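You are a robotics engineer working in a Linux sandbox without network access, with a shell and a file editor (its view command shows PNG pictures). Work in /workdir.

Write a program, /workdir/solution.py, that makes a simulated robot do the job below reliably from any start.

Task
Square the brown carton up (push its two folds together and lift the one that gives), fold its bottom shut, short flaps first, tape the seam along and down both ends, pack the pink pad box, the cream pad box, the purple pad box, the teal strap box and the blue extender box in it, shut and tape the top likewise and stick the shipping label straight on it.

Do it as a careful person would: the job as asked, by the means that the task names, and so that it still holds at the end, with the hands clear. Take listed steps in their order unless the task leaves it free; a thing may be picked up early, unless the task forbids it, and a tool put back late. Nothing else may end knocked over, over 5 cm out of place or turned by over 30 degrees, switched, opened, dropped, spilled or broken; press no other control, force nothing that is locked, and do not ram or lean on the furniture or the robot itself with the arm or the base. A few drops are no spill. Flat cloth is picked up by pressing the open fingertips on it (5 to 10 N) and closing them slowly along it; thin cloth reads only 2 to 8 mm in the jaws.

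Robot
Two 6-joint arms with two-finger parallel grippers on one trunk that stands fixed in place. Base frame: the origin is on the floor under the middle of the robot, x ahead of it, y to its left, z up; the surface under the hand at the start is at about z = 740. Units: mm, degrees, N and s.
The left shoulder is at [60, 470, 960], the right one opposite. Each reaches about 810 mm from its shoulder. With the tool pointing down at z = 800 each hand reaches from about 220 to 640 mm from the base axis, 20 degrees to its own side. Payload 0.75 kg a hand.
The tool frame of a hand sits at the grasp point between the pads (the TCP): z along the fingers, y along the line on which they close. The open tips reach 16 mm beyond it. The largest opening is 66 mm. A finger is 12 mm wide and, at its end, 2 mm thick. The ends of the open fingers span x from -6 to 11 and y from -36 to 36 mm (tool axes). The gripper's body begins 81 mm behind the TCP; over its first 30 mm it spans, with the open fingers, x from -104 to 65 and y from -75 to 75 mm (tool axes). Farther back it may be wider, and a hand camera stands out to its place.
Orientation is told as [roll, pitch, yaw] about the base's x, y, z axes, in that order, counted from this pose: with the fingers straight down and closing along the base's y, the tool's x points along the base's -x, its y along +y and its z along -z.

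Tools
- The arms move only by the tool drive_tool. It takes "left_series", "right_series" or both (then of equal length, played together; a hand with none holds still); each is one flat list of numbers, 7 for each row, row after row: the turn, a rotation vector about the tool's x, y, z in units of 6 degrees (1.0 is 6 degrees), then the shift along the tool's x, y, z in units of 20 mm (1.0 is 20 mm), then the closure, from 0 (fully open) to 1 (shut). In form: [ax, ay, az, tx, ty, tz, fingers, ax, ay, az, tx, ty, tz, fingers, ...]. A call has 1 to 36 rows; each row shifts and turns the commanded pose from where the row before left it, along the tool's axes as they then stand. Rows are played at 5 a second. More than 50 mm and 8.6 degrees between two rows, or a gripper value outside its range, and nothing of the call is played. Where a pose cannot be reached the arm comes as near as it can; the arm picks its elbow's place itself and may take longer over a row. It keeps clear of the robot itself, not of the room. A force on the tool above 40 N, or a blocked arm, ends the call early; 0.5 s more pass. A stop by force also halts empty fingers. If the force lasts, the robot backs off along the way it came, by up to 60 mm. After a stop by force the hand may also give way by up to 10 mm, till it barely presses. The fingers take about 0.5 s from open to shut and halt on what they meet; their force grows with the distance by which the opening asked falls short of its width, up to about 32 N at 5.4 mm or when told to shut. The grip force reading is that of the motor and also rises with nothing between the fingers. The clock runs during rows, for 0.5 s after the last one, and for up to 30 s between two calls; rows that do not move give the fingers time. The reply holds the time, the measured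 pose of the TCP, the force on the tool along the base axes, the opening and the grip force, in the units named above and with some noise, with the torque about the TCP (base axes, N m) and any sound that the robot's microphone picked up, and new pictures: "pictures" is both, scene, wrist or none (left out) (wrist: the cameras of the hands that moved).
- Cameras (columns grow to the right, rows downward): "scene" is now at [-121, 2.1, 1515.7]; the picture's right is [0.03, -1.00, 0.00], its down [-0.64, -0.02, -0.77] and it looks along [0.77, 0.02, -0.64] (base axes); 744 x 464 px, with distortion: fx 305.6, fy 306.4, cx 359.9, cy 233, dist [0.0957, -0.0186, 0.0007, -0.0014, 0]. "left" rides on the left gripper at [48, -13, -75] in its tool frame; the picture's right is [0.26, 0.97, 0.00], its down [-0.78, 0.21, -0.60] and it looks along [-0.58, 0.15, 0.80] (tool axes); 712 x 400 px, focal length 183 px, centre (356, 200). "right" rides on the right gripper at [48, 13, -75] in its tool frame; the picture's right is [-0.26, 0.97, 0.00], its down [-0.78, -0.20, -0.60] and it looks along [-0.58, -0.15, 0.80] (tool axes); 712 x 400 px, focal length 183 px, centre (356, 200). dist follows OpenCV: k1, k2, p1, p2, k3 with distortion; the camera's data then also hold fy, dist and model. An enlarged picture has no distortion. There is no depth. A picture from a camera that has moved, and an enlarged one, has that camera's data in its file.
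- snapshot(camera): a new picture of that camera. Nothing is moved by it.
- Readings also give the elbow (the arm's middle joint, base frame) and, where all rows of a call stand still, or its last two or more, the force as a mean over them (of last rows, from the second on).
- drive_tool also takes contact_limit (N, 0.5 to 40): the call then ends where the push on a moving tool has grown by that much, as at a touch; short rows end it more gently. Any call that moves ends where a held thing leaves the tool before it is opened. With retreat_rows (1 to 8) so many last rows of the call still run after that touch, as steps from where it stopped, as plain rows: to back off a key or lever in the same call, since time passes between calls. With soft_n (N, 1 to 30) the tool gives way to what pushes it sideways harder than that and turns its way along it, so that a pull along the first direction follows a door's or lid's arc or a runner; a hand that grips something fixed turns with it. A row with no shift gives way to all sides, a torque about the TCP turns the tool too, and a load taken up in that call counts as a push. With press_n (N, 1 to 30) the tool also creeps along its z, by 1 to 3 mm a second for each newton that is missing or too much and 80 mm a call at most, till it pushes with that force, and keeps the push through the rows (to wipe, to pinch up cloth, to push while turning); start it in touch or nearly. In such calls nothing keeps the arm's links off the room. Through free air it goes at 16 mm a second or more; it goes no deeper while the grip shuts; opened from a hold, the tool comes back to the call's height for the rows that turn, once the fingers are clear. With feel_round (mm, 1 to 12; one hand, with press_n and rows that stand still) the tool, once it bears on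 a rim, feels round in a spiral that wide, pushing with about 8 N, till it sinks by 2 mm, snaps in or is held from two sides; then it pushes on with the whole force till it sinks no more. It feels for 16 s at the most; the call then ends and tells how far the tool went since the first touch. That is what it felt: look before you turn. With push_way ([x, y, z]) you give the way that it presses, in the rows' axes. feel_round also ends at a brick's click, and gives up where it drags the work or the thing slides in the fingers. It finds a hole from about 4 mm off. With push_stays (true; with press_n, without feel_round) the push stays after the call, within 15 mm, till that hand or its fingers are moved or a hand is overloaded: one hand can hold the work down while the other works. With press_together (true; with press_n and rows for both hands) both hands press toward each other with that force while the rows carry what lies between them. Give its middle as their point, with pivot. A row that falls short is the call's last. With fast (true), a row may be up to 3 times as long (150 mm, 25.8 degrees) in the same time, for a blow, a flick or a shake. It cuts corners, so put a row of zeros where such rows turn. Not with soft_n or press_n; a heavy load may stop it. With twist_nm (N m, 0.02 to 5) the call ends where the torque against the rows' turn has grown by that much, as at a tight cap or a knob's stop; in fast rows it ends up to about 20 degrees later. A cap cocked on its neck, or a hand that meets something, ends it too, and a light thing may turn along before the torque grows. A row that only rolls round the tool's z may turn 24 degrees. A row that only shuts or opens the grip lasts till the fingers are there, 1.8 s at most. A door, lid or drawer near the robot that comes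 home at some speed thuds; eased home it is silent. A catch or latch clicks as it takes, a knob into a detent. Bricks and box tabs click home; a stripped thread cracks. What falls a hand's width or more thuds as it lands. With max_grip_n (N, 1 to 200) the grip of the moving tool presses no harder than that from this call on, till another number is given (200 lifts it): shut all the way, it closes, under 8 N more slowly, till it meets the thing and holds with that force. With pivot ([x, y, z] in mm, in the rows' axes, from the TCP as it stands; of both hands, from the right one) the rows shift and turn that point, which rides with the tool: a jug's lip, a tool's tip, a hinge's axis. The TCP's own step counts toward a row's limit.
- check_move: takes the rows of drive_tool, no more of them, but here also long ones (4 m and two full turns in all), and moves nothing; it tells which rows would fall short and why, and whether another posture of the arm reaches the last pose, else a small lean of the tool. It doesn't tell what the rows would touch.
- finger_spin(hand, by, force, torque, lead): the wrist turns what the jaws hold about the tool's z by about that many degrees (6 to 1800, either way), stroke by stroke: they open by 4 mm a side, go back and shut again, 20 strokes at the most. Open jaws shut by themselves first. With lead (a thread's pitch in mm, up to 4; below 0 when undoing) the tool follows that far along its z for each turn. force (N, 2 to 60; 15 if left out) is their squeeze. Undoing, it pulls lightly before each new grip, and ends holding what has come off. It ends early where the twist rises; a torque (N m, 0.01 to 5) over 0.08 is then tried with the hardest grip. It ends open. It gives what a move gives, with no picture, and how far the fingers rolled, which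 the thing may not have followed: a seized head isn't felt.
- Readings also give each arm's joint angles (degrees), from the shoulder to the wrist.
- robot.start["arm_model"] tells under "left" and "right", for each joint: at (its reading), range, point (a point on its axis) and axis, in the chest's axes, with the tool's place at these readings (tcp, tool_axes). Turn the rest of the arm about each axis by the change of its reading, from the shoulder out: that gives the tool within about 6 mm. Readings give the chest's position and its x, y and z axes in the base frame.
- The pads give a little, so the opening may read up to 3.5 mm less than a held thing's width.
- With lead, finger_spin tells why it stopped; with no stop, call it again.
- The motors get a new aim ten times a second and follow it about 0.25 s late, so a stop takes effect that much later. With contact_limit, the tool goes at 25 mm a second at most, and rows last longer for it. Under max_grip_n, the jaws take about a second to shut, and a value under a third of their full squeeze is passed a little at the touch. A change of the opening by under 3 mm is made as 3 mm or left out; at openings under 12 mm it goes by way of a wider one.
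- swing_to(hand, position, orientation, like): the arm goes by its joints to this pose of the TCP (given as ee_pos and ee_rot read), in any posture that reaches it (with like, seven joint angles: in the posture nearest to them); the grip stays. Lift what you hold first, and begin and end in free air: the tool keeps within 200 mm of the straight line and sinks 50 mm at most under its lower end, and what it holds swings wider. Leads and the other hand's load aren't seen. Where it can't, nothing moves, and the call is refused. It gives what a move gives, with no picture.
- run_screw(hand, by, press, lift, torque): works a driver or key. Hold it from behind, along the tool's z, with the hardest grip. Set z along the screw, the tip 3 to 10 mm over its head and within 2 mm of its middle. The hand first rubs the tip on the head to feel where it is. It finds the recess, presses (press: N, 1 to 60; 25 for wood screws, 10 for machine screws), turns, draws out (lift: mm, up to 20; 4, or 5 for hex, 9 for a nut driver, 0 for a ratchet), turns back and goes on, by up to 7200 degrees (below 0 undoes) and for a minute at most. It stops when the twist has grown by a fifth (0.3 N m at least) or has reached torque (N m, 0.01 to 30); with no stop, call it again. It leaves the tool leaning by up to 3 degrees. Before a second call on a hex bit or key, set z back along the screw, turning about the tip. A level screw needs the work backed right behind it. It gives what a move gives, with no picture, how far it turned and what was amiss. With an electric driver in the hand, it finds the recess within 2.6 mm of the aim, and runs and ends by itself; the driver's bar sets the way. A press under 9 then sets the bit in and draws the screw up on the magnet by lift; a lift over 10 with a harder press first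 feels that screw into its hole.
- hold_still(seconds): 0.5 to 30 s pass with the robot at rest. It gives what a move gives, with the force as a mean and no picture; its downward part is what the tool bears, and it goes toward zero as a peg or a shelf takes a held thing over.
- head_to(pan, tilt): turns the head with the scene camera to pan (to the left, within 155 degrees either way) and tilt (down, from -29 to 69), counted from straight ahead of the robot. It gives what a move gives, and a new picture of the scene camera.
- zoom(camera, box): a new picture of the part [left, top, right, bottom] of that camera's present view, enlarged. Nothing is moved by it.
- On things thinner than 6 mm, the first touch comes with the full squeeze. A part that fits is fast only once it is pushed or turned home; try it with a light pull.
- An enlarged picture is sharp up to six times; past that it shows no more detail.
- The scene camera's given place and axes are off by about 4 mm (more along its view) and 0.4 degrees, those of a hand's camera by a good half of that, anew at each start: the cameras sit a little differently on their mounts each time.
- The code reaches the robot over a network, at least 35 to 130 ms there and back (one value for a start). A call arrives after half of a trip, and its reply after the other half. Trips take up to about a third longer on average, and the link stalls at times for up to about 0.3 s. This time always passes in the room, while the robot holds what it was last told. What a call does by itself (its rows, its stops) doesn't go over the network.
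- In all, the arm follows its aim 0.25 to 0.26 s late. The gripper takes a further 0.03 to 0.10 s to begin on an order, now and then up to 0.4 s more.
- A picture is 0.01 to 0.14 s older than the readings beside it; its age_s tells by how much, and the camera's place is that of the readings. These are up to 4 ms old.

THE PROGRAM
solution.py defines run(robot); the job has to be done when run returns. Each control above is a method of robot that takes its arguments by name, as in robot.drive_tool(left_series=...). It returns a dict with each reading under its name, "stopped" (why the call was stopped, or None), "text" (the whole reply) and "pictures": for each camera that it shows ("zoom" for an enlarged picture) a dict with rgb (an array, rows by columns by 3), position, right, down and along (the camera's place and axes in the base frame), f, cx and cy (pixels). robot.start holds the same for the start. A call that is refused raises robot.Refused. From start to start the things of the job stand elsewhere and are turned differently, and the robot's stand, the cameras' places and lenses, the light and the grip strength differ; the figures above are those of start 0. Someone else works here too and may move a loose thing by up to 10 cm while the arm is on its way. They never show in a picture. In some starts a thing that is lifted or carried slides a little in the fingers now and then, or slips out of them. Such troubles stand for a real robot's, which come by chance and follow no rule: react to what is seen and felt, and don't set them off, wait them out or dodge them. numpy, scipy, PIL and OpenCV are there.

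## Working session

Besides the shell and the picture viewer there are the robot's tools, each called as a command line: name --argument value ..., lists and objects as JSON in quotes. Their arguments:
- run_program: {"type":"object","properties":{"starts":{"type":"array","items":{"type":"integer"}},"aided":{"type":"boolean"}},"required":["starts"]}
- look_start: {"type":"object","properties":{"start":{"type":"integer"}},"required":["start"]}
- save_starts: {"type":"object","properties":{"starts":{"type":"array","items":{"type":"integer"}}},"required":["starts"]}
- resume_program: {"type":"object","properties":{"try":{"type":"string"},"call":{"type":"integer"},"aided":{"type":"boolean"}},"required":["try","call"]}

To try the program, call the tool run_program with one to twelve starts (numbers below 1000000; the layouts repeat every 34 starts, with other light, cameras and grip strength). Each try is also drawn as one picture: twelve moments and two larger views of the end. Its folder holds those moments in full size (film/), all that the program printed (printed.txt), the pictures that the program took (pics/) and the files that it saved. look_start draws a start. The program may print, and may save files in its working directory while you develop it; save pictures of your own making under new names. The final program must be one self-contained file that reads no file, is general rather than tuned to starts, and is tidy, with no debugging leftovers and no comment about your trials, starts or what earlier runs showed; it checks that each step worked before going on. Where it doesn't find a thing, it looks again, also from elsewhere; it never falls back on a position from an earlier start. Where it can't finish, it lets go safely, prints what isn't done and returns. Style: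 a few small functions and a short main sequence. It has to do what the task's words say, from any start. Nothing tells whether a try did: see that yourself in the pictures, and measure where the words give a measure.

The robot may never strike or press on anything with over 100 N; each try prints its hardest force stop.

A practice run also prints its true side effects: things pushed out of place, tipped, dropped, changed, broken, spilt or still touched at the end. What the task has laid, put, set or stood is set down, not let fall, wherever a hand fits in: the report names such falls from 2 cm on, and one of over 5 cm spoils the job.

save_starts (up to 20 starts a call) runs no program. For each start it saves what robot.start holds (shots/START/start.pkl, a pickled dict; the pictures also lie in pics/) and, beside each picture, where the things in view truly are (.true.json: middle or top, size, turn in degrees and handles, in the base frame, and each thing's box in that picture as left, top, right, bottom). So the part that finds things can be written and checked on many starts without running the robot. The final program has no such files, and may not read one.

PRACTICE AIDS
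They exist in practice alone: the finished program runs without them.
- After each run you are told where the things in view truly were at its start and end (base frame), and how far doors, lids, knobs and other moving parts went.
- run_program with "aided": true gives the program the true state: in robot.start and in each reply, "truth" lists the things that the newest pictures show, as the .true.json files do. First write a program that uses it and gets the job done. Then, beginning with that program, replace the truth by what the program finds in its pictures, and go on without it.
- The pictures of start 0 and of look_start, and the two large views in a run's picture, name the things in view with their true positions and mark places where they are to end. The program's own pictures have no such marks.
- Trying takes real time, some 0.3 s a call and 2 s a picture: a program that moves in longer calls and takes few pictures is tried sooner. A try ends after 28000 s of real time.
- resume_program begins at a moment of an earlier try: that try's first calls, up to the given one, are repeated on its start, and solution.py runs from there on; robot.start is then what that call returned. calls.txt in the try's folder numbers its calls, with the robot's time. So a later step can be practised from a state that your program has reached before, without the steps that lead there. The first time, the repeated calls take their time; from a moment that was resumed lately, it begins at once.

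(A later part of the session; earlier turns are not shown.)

View /workdir/view/a.png

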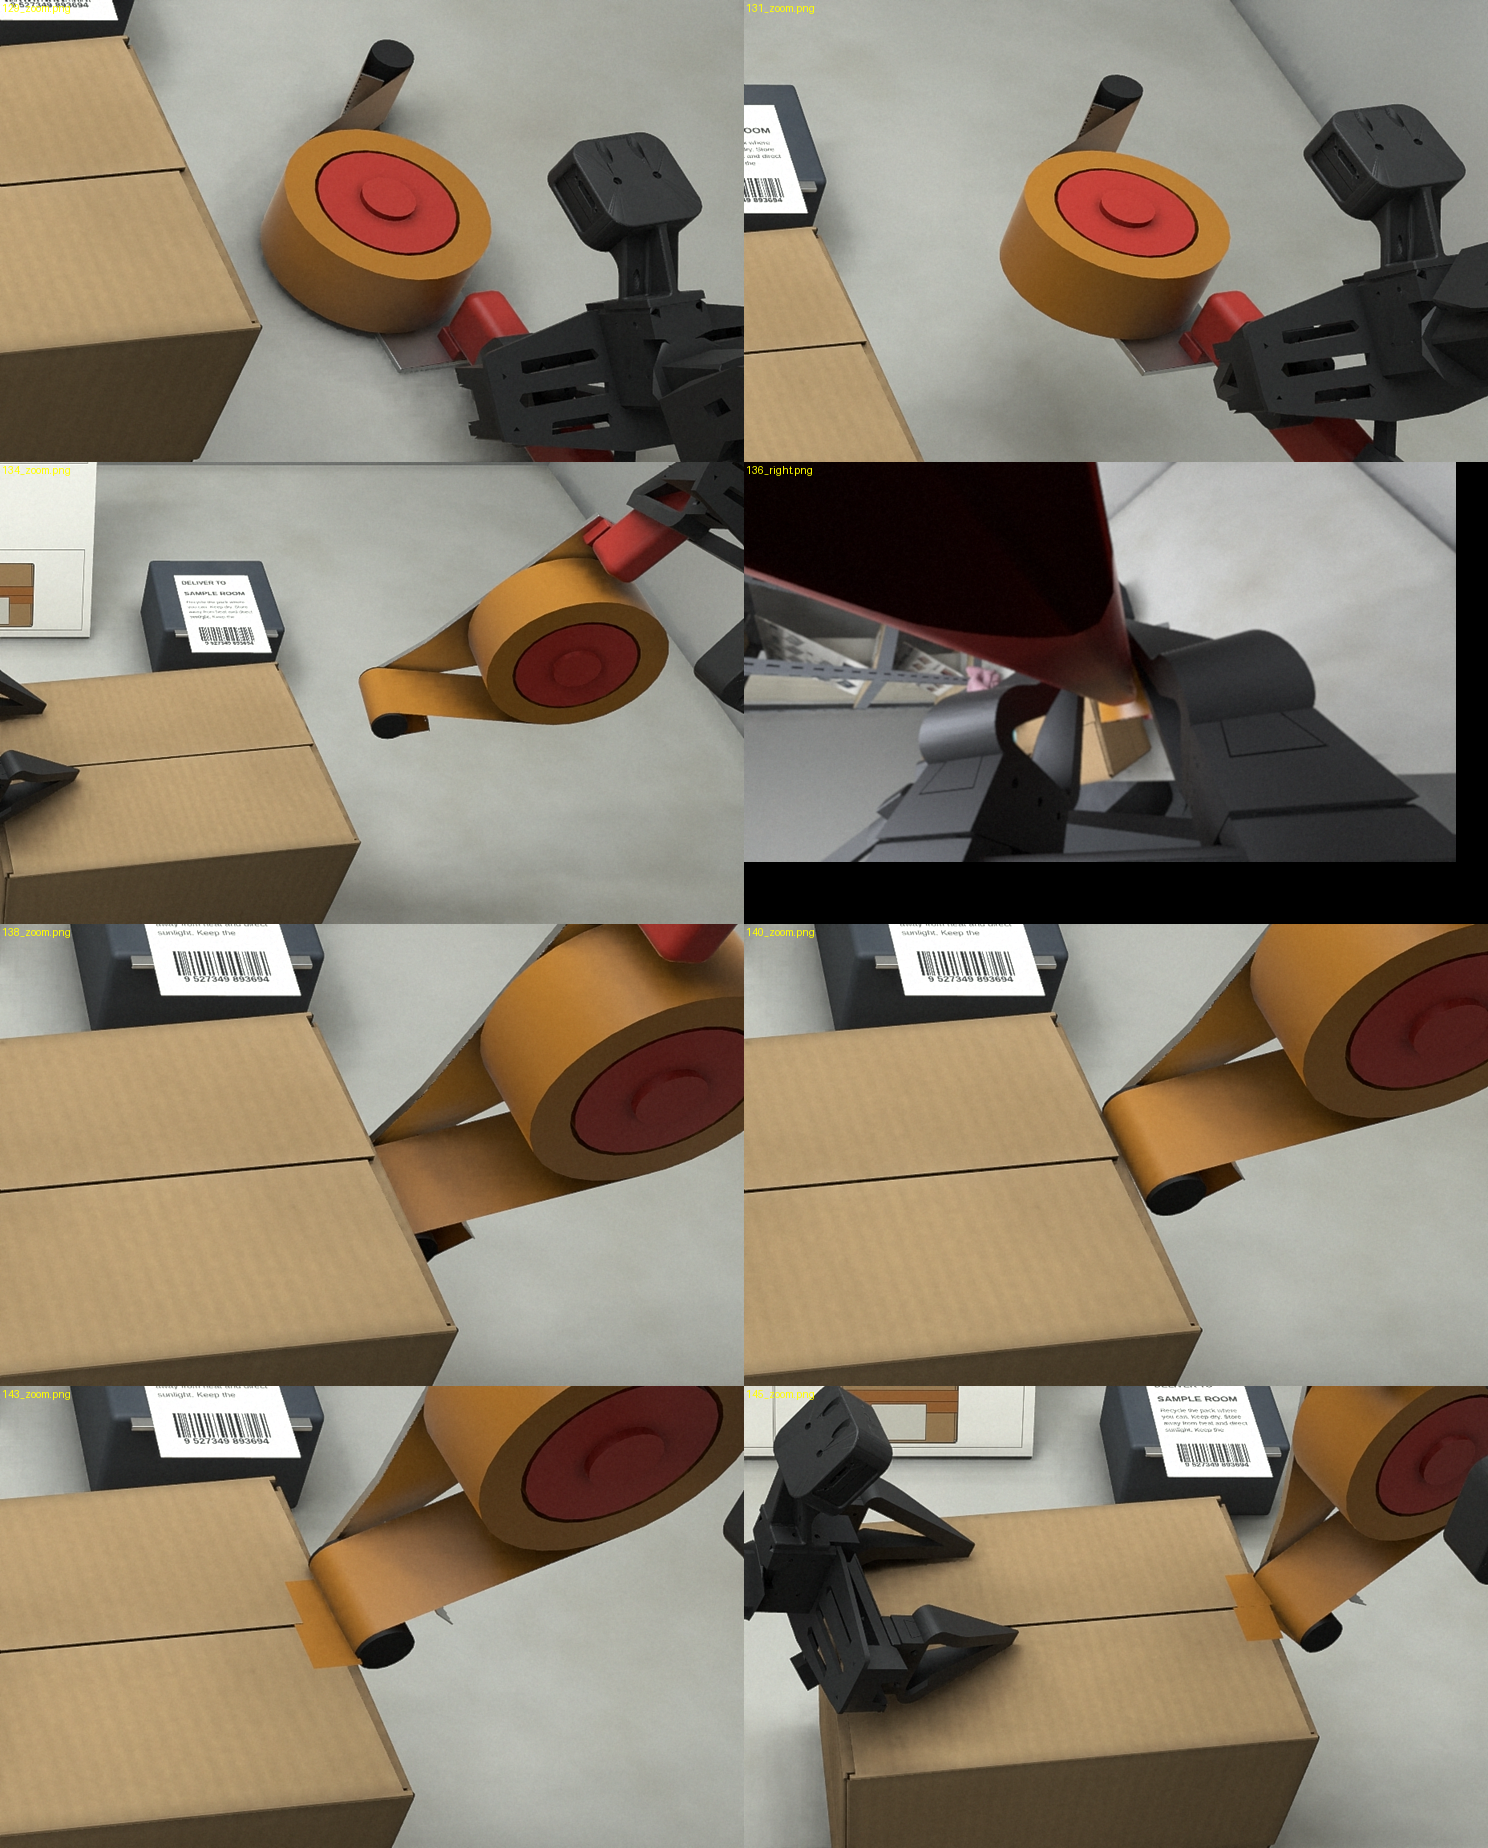

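View /workdir/runs/036_start6/film.png

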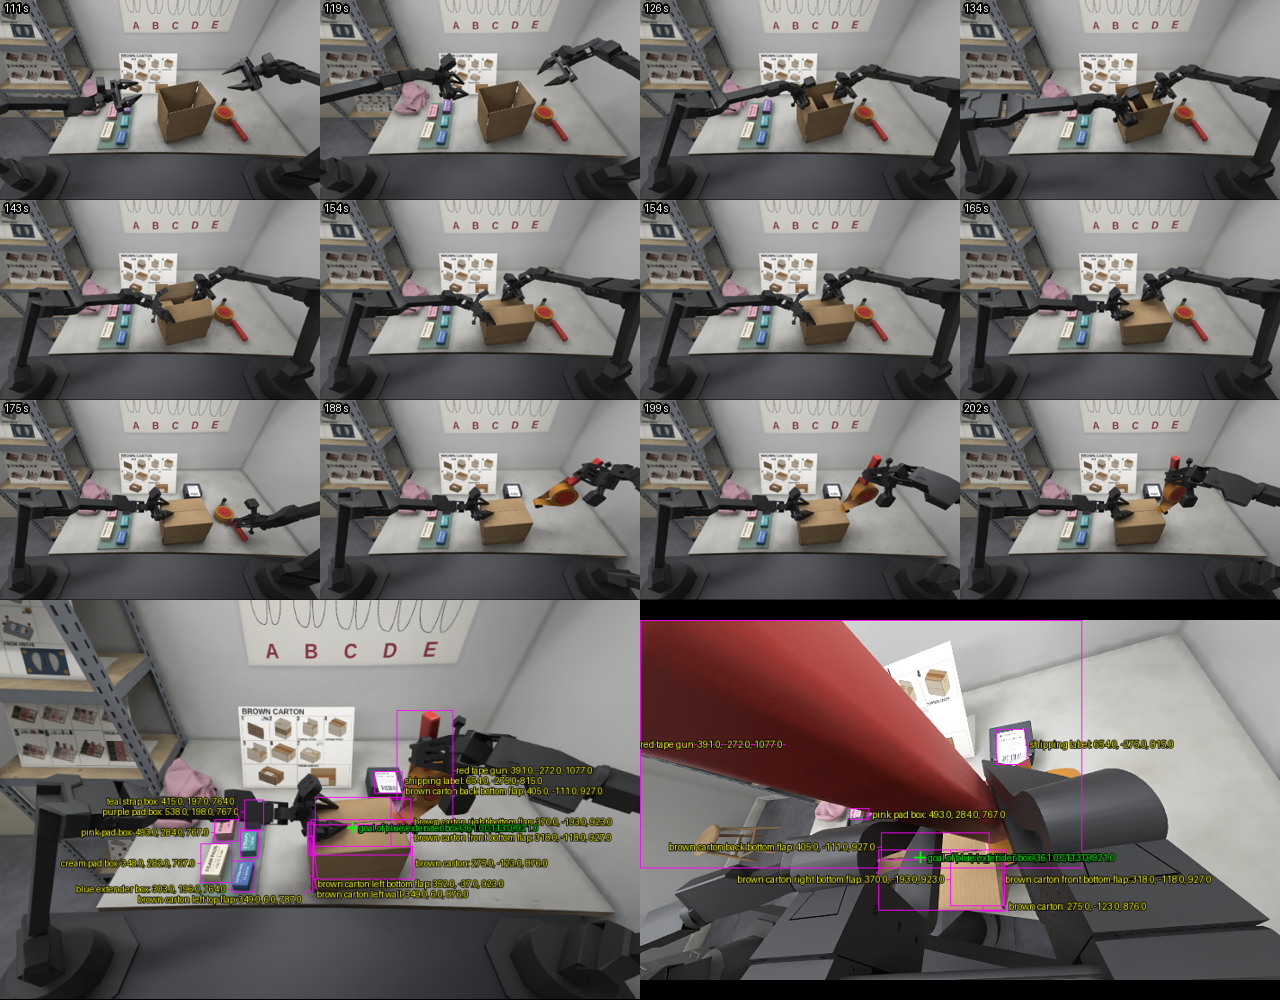

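```bash
cd /workdir && ls dev && wc -l dev/*.py
```

```text
base.py
build.py
core.py
dbg.py
e1.py
e10.py
e11.py
e12.py
e13.py
e14.py
e15.py
e16.py
e17.py
e2.py
e3.py
e4.py
e5.py
e6.py
e7.py
e8.py
e9.py
fitkin.py
lay.py
layouts.json
mont.py
see.sh
steps.py
t_cal.py
t_fr.py
util.py
vision.py
  107 dev/base.py
    8 dev/build.py
  352 dev/core.py
   42 dev/dbg.py
   17 dev/e1.py
   25 dev/e10.py
   18 dev/e11.py
   19 dev/e12.py
   20 dev/e13.py
   15 dev/e14.py
   19 dev/e15.py
   29 dev/e16.py
   23 dev/e17.py
   17 dev/e2.py
   27 dev/e3.py
   20 dev/e4.py
   17 dev/e5.py
   17 dev/e6.py
   25 dev/e7.py
   20 dev/e8.py
   25 dev/e9.py
   31 dev/fitkin.py
   14 dev/lay.py
   12 dev/mont.py
   76 dev/steps.py
   25 dev/t_cal.py
   16 dev/t_fr.py
   16 dev/util.py
  173 dev/vision.py
 1225 total
```

```bash
cd /workdir && cat dev/core.py
```

```text
"""Erect a carton, tape its bottom, pack it, tape its top and label it.

Lengths are in mm, angles in degrees. A pose is (position, rotation matrix) in the base frame.
"""
import cv2
import numpy as np
from scipy.optimize import least_squares
from scipy.spatial.transform import Rotation

HANDS = ("left", "right")
X, Y, Z = np.eye(3)
TABLE, FREE_AIR = 740.0, 1080.0
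DOWN = np.diag([-1.0, 1.0, -1.0])
SHOULDER = {"left": np.array([60.0, 470.0, 960.0]), "right": np.array([60.0, -470.0, 960.0])}
MIRROR = {"left": np.array([-1, 1, 1, -1, 1, -1]), "right": np.ones(6)}
JOINT_RANGE = np.array([[-175, -104, 2, -175, -105, -175], [175, 70, 178, 175, 126, 175]])
OPEN, SHUT = 0.0, 1.0


class Failed(Exception):
    """A step of the job could not be done."""


# ---------------------------------------------------------------- geometry

def vec(*values):
    return np.array(values, float)


def norm(v):
    return float(np.linalg.norm(v))


def unit(v):
    return np.asarray(v, float) / norm(v)


def sin(deg):
    return np.sin(np.radians(deg))


def cos(deg):
    return np.cos(np.radians(deg))


def wrap(deg, period=360):
    return (deg + period / 2) % period - period / 2


def heading(v):
    return float(np.degrees(np.arctan2(v[1], v[0])))


def spin(rotvec):
    return cv2.Rodrigues(np.radians(np.asarray(rotvec, float)))[0]


def turn(axis, deg):
    return spin(unit(axis) * deg)


def rotvec(R):
    return Rotation.from_matrix(R).as_rotvec(degrees=True)


def aim(z, y):
    """Tool axes with the fingers along z, closing as nearly as possible along y."""
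    z = unit(z)
    y = unit(y - np.dot(y, z) * z)
    return np.column_stack([np.cross(y, z), y, z])


def between(a, b, share):
    return a[0] + (b[0] - a[0]) * share, a[1] @ spin(rotvec(a[1].T @ b[1]) * share)


def forward(hand, q):
    R = turn(Z, q[0]) @ turn(Y, q[1])
    elbow = SHOULDER[hand] + R @ vec(60, 0, 300)
    R = R @ turn(Y, q[2])
    wrist = elbow + 300 * R[:, 2]
    R = R @ turn(Z, q[3]) @ turn(Y, q[4]) @ turn(Z, q[5])
    return wrist + 200 * R[:, 2], R


def inverse(hand, p, R, flipped=False):
    """Joint angles for a pose; out of reach, those of the stretched arm."""
    w = p - 200 * R[:, 2] - SHOULDER[hand]
    upper, fore = np.hypot(60, 300), 300.0
    d = min(norm(w), upper + fore - 0.01)
    lean = np.degrees(np.arctan2(np.hypot(w[0], w[1]), w[2]))
    shoulder = lean - np.degrees(np.arccos((upper**2 + d**2 - fore**2) / (2 * upper * d)) + np.arctan2(60, 300))
    forearm = lean + np.degrees(np.arccos((fore**2 + d**2 - upper**2) / (2 * fore * d)))
    M = (turn(Z, heading(w)) @ turn(Y, forearm)).T @ R
    roll, pitch, twist = heading(M[:, 2]), np.degrees(np.arccos(np.clip(M[2, 2], -1, 1))), heading([-M[2, 0], M[2, 1]])
    if flipped:
        roll, pitch, twist = wrap(roll + 180), -pitch, wrap(twist + 180)
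    return vec(heading(w), shoulder, forearm - shoulder, roll, pitch, twist)


def slack(hand, p, R, flipped=False):
    """Degrees left to the nearest joint limit, to the stretched elbow or to the straight wrist."""
    q = inverse(hand, p, R, flipped)
    return min((q - JOINT_RANGE[0]).min(), (JOINT_RANGE[1] - q).min(), q[2] - 20, abs(q[4]) - 5)


def ease(hand, way, flipped):
    """The least slack along straight lines through some poses."""
    poses = [between(a, b, k / 6) for a, b in zip(way, way[1:]) for k in range(6)] + [way[-1][:2]]
    jump = np.abs(np.diff([inverse(hand, *pose, flipped) for pose in poses], axis=0)).max(initial=0)
    return min(slack(hand, *pose, flipped) for pose in poses) - max(0, jump - 60)


def rising(hand, pose, flipped):
    """Poses from this one up into the free air, with the wrist held still."""
    q, path = inverse(hand, *pose[:2], flipped), [pose[:2]]
    while path[-1][0][2] < FREE_AIR and len(path) < 16:
        slopes = np.column_stack([forward(hand, q + d)[0] - path[-1][0] for d in np.eye(6)[:3]])
        back = unit((SHOULDER[hand] - path[-1][0]) * vec(1, 1, 0)) * np.interp(path[-1][0][2], [900, 1100], [4, 16])
        step = np.linalg.solve(slopes, 32 * Z + back)
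        q[:3] += step / max(1, np.abs(step).max() / 7)
        path.append(forward(hand, q))
    return path


# ---------------------------------------------------------------- the robot

class Arm:
    """One arm: its calibration, its last reading and the pose that it is told to hold."""

    def __init__(self, hand):
        self.hand = hand
        self.errors = np.zeros(15)  # joint zeros, place of the base, turn and shift of the camera
        self.closure, self.sense = OPEN, np.zeros(6)

    def update(self, reply):
        get = lambda name: np.array(reply[f"{self.hand}_{name}"], float)
        self.read = get("ee_pos"), Rotation.from_euler("xyz", get("ee_rot"), degrees=True).as_matrix() @ DOWN
        self.joints = np.delete(get("joint angles"), 2) * MIRROR[self.hand]
        self.force, self.width = get("force"), float(get("gripper_width"))
        self.flipped = self.joints[4] < 0

    def corrected(self, read, joints, errors):
        (p0, R0), (p1, R1) = forward(self.hand, joints), forward(self.hand, joints + errors[:6])
        return read[0] + p1 - p0 + errors[6:9], R1 @ R0.T @ read[1]

    @property
    def pose(self):
        return self.corrected(self.read, self.joints, self.errors)

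    def rest(self):
        """Takes the measured pose as the commanded one, as the robot does after a stop."""
        self.told, self.goal, self.aimed, self.trim = self.read, self.pose, self.joints, np.zeros(6)

    def order(self, p, R, flipped):
        """What to ask for, against zero errors, sag and friction, so that the tool truly gets to (p, R)."""
        q = inverse(self.hand, p + self.trim[:3] - self.errors[6:9], spin(self.trim[3:]) @ R, flipped) - self.errors[:6]
        self.sense = np.clip(self.sense + (q - self.aimed) / 0.15, -1, 1)
        self.goal, self.aimed = (p, R), q
        height = lambda q: (lambda p, R: p[2] - 100 * R[2, 2])(*forward(self.hand, q))
        lever = np.array([height(q) - height(q + d) for d in np.eye(6)]) / np.radians(1000)
        sag = vec(0, 3, 0, 3.3, 3.3, 0) * lever + vec(0, -0.2, 0.5, 0, 0, 0)
        friction = vec(0.2, 0.35 + 1.25 * abs(lever[1]), 0.45, 0.18, 0.2, 0.2)
        return forward(self.hand, q - sag + friction * self.sense)


class Rig:
    """Moves the arms to true poses in the base frame and takes calibrated pictures."""

    def __init__(self, robot):
        self.robot = robot
        self.arms = {hand: Arm(hand) for hand in HANDS}
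        self.left, self.right = self.arms.values()
        self.scene_errors = np.zeros(6)
        self.scene, self.white = None, {}
        for arm in self.arms.values():
            arm.update(robot.start)
            arm.rest()

    def call(self, name, **args):
        reply = getattr(self.robot, name)(**args)
        if "left_ee_pos" in reply:
            for arm in self.arms.values():
                arm.update(reply)
        return reply

    def swing(self, arm, p, R, flipped=False):
        arm.trim = np.zeros(6)
        p, R = arm.order(p, R, flipped)
        like = np.insert(inverse(arm.hand, p, R, flipped) * MIRROR[arm.hand], 2, 0)
        angles = Rotation.from_matrix(R @ DOWN).as_euler("xyz", degrees=True)
        reply = self.call("swing_to", hand=arm.hand, position=p.tolist(), orientation=angles.tolist(), like=like.tolist())
        arm.told = p, R
        if reply["stopped"]:
            arm.rest()
        return not reply["stopped"]

    def play(self, paths, **options):
        """Plays one pose a row for each arm in paths. Tells whether it got through unstopped."""
        count = max(map(len, paths.values()))
        for first in range(0, count, 36):
            series = {}
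            for arm, path in paths.items():
                rows = series[f"{arm.hand}_series"] = []
                for i in range(first, min(count, first + 36)):
                    p, R, *closure = path[min(i, len(path) - 1)]
                    arm.closure = closure[0] if closure else arm.closure
                    p, R = arm.order(p, R, arm.flipped)
                    shift, twist = arm.told[1].T @ (p - arm.told[0]), rotvec(arm.told[1].T @ R)
                    shift, twist = shift / max(1, norm(shift) / 49.5), twist / max(1, norm(twist) / 8.5)
                    arm.told = arm.told[0] + arm.told[1] @ shift, arm.told[1] @ spin(twist)
                    rows += [*(twist / 6).tolist(), *(shift / 20).tolist(), float(arm.closure)]
            reply = self.call("drive_tool", **series, **options)
            if reply["stopped"] or "out of reach" in reply["text"]:
                for arm in paths:
                    arm.rest()
                return False
        return True

    def move(self, ways, step=40, **options):
        """Takes each arm along straight lines through its list of poses, all in time with each other."""
        paths = {arm: [arm.goal] for arm in ways}
        for leg in range(max(map(len, ways.values()))):
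            ends = {arm: way[min(leg, len(way) - 1)] for arm, way in ways.items()}
            starts = {arm: path[-1] for arm, path in paths.items()}
            rows = max(max(norm(ends[a][0] - starts[a][0]) / step, norm(rotvec(starts[a][1].T @ ends[a][1])) / 7.5) for a in ways)
            rows = max(1, int(np.ceil(rows)))
            for arm, end in ends.items():
                paths[arm] += [(*between(starts[arm], end, (i + 1) / rows), *end[2:]) for i in range(rows)]
        return self.play({arm: path[1:] for arm, path in paths.items()}, **options)

    def go(self, arm, *way, **options):
        return self.move({arm: way}, **options)

    def shift(self, arm, by, **options):
        return self.go(arm, (arm.goal[0] + by, arm.goal[1]), **options)

    def leave(self, *arms):
        """Lifts the arms into the free air."""
        paths = {arm: rising(arm.hand, arm.goal, arm.flipped)[1:] for arm in arms if arm.goal[0][2] < FREE_AIR}
        if paths:
            self.play(paths)

    def enter(self, ways):
        """Brings each arm from above to the first of its poses, in the posture that suits them all."""
        self.leave(*ways)
        paths = {}
        for arm, way in ways.items():
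            flipped = ease(arm.hand, way, True) > ease(arm.hand, way, False)
            paths[arm] = [(*pose, *way[0][2:]) for pose in rising(arm.hand, way[0], flipped)[::-1]]
            self.swing(arm, *paths[arm][0][:2], flipped)
        return self.play(paths)

    def settle(self, *arms, within=1.5, tries=3):
        """Trims the command till the soft joints have truly brought each tool to its goal."""
        for _ in range(tries):
            off = {arm: np.r_[arm.goal[0] - arm.pose[0], rotvec(arm.goal[1] @ arm.pose[1].T)] for arm in arms}
            off = {arm: miss for arm, miss in off.items() if norm(miss) > within}
            if not off:
                break
            for arm, miss in off.items():
                arm.trim = np.clip(arm.trim + 0.8 * miss, -15, 15)
            self.play({arm: [arm.goal] * 2 for arm in off})

    def grip(self, arm, closure, **options):
        self.play({arm: [(*arm.goal, closure)] * 3}, **options)
        return arm.width

    def look_ahead(self):
        self.scene = View(self, "scene", self.call("head_to", pan=0, tilt=45)["pictures"]["scene"])
        return self.scene

    def snap(self, camera):
        return View(self, camera, self.call("snapshot", camera=camera)["pictures"][camera])

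    def zoom(self, points, view=None, margin=0.12):
        """An enlarged picture of the part of a camera's view that holds these points."""
        view = view or self.scene
        pixels, size = view.project(points), np.array(view.rgb.shape[1::-1])
        middle, span = (pixels.max(0) + pixels.min(0)) / 2, np.ptp(pixels, axis=0)
        half = size / 2 * np.clip((span / size).max() * (1 + 2 * margin), 1 / 6, 0.9)
        middle = np.clip(middle, half, size - half)
        box = [int(round(c)) for c in (*(middle - half), *(middle + half))]
        return View(self, view.camera, self.call("zoom", camera=view.camera, box=box)["pictures"]["zoom"])


# ---------------------------------------------------------------- pictures

class View:
    """A picture, with its colours balanced and its camera put where it truly is."""

    def __init__(self, rig, camera, picture):
        self.camera, self.rgb = camera, picture["rgb"]
        self.focal = vec(picture["f"], picture.get("fy", picture["f"]))
        self.centre = vec(picture["cx"], picture["cy"]) - 0.5
        self.dist = np.array(picture.get("dist", np.zeros(5)), float)
        axes = np.column_stack([picture["right"], picture["down"], picture["along"]])
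        self.given = np.array(picture["position"], float), Rotation.from_matrix(axes).as_matrix()
        self.arm = rig.arms.get(camera)
        if self.arm:
            self.read, self.joints = self.arm.read, self.arm.joints
        self.place(self.arm.errors if self.arm else rig.scene_errors)
        if camera not in rig.white:
            rig.white[camera] = white_of(self.rgb)
        self.colour = cv2.GaussianBlur(self.rgb.astype(np.float32), (0, 0), 0.8) / rig.white[camera]

    def place(self, errors):
        p, R = self.given
        if self.arm:
            self.tool = self.arm.corrected(self.read, self.joints, errors)
            carry = self.tool[1] @ self.read[1].T
            p, R = self.tool[0] + carry @ (p - self.read[0]), carry @ R
        self.eye, self.axes = p + R @ errors[-3:], R @ spin(errors[-6:-3])

    def project(self, points):
        local = (np.reshape(points, (-1, 3)) - self.eye) @ self.axes
        xy = local[:, :2] / np.maximum(local[:, 2:], 1.0)
        r2 = np.minimum((xy**2).sum(1, keepdims=True), 3.0)
        return self.centre + self.focal * xy * (1 + self.dist[0] * r2 + self.dist[1] * r2**2)

    def onto(self, pixels, z):
        """The points at height z that these pixels show."""
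        xy = seen = (np.reshape(pixels, (-1, 2)) - self.centre) / self.focal
        for _ in range(6):
            r2 = (xy**2).sum(1, keepdims=True)
            xy = seen / (1 + self.dist[0] * r2 + self.dist[1] * r2**2)
        rays = np.c_[xy, np.ones(len(xy))] @ self.axes.T
        return self.eye + rays * (z - self.eye[2]) / np.minimum(rays[:, 2:], -1e-3)

    def sample(self, image, pixels):
        """Values of an image at these pixels; not a number outside it."""
        maps = np.reshape(pixels, (-1, np.shape(pixels)[-2], 2)).astype(np.float32)
        values = cv2.remap(image, maps[..., 0], maps[..., 1], cv2.INTER_LINEAR, borderValue=(np.nan,) * 3)
        return values.reshape(np.shape(pixels)[:-1] + image.shape[2:])


def white_of(rgb):
    """The camera's colour cast, from the grey room that fills most of a wide picture."""
    pixels = cv2.blur(rgb.astype(np.float32), (5, 5)).reshape(-1, 3) + 1
    pixels = pixels[(pixels.mean(1) > np.percentile(pixels.mean(1), 50)) & (pixels.max(1) < 250)]
    tint = np.log(pixels / pixels[:, 1:2])
    grey = np.median(tint, axis=0)
    for reach in (0.2, 0.1, 0.05):
        near = np.abs(tint - grey).max(1) < reach
        grey = np.median(tint[near], axis=0) if near.any() else grey
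    return (np.exp(grey) * np.median(pixels[near, 1] if near.any() else pixels[:, 1])).astype(np.float32)


def tints(colour):
    """Brightness, red against blue, and green against both."""
    r, g, b = np.moveaxis(np.log(np.maximum(colour, 0) + 0.02), -1, 0)
    return colour.max(-1), r - b, g - (r + b) / 2
```

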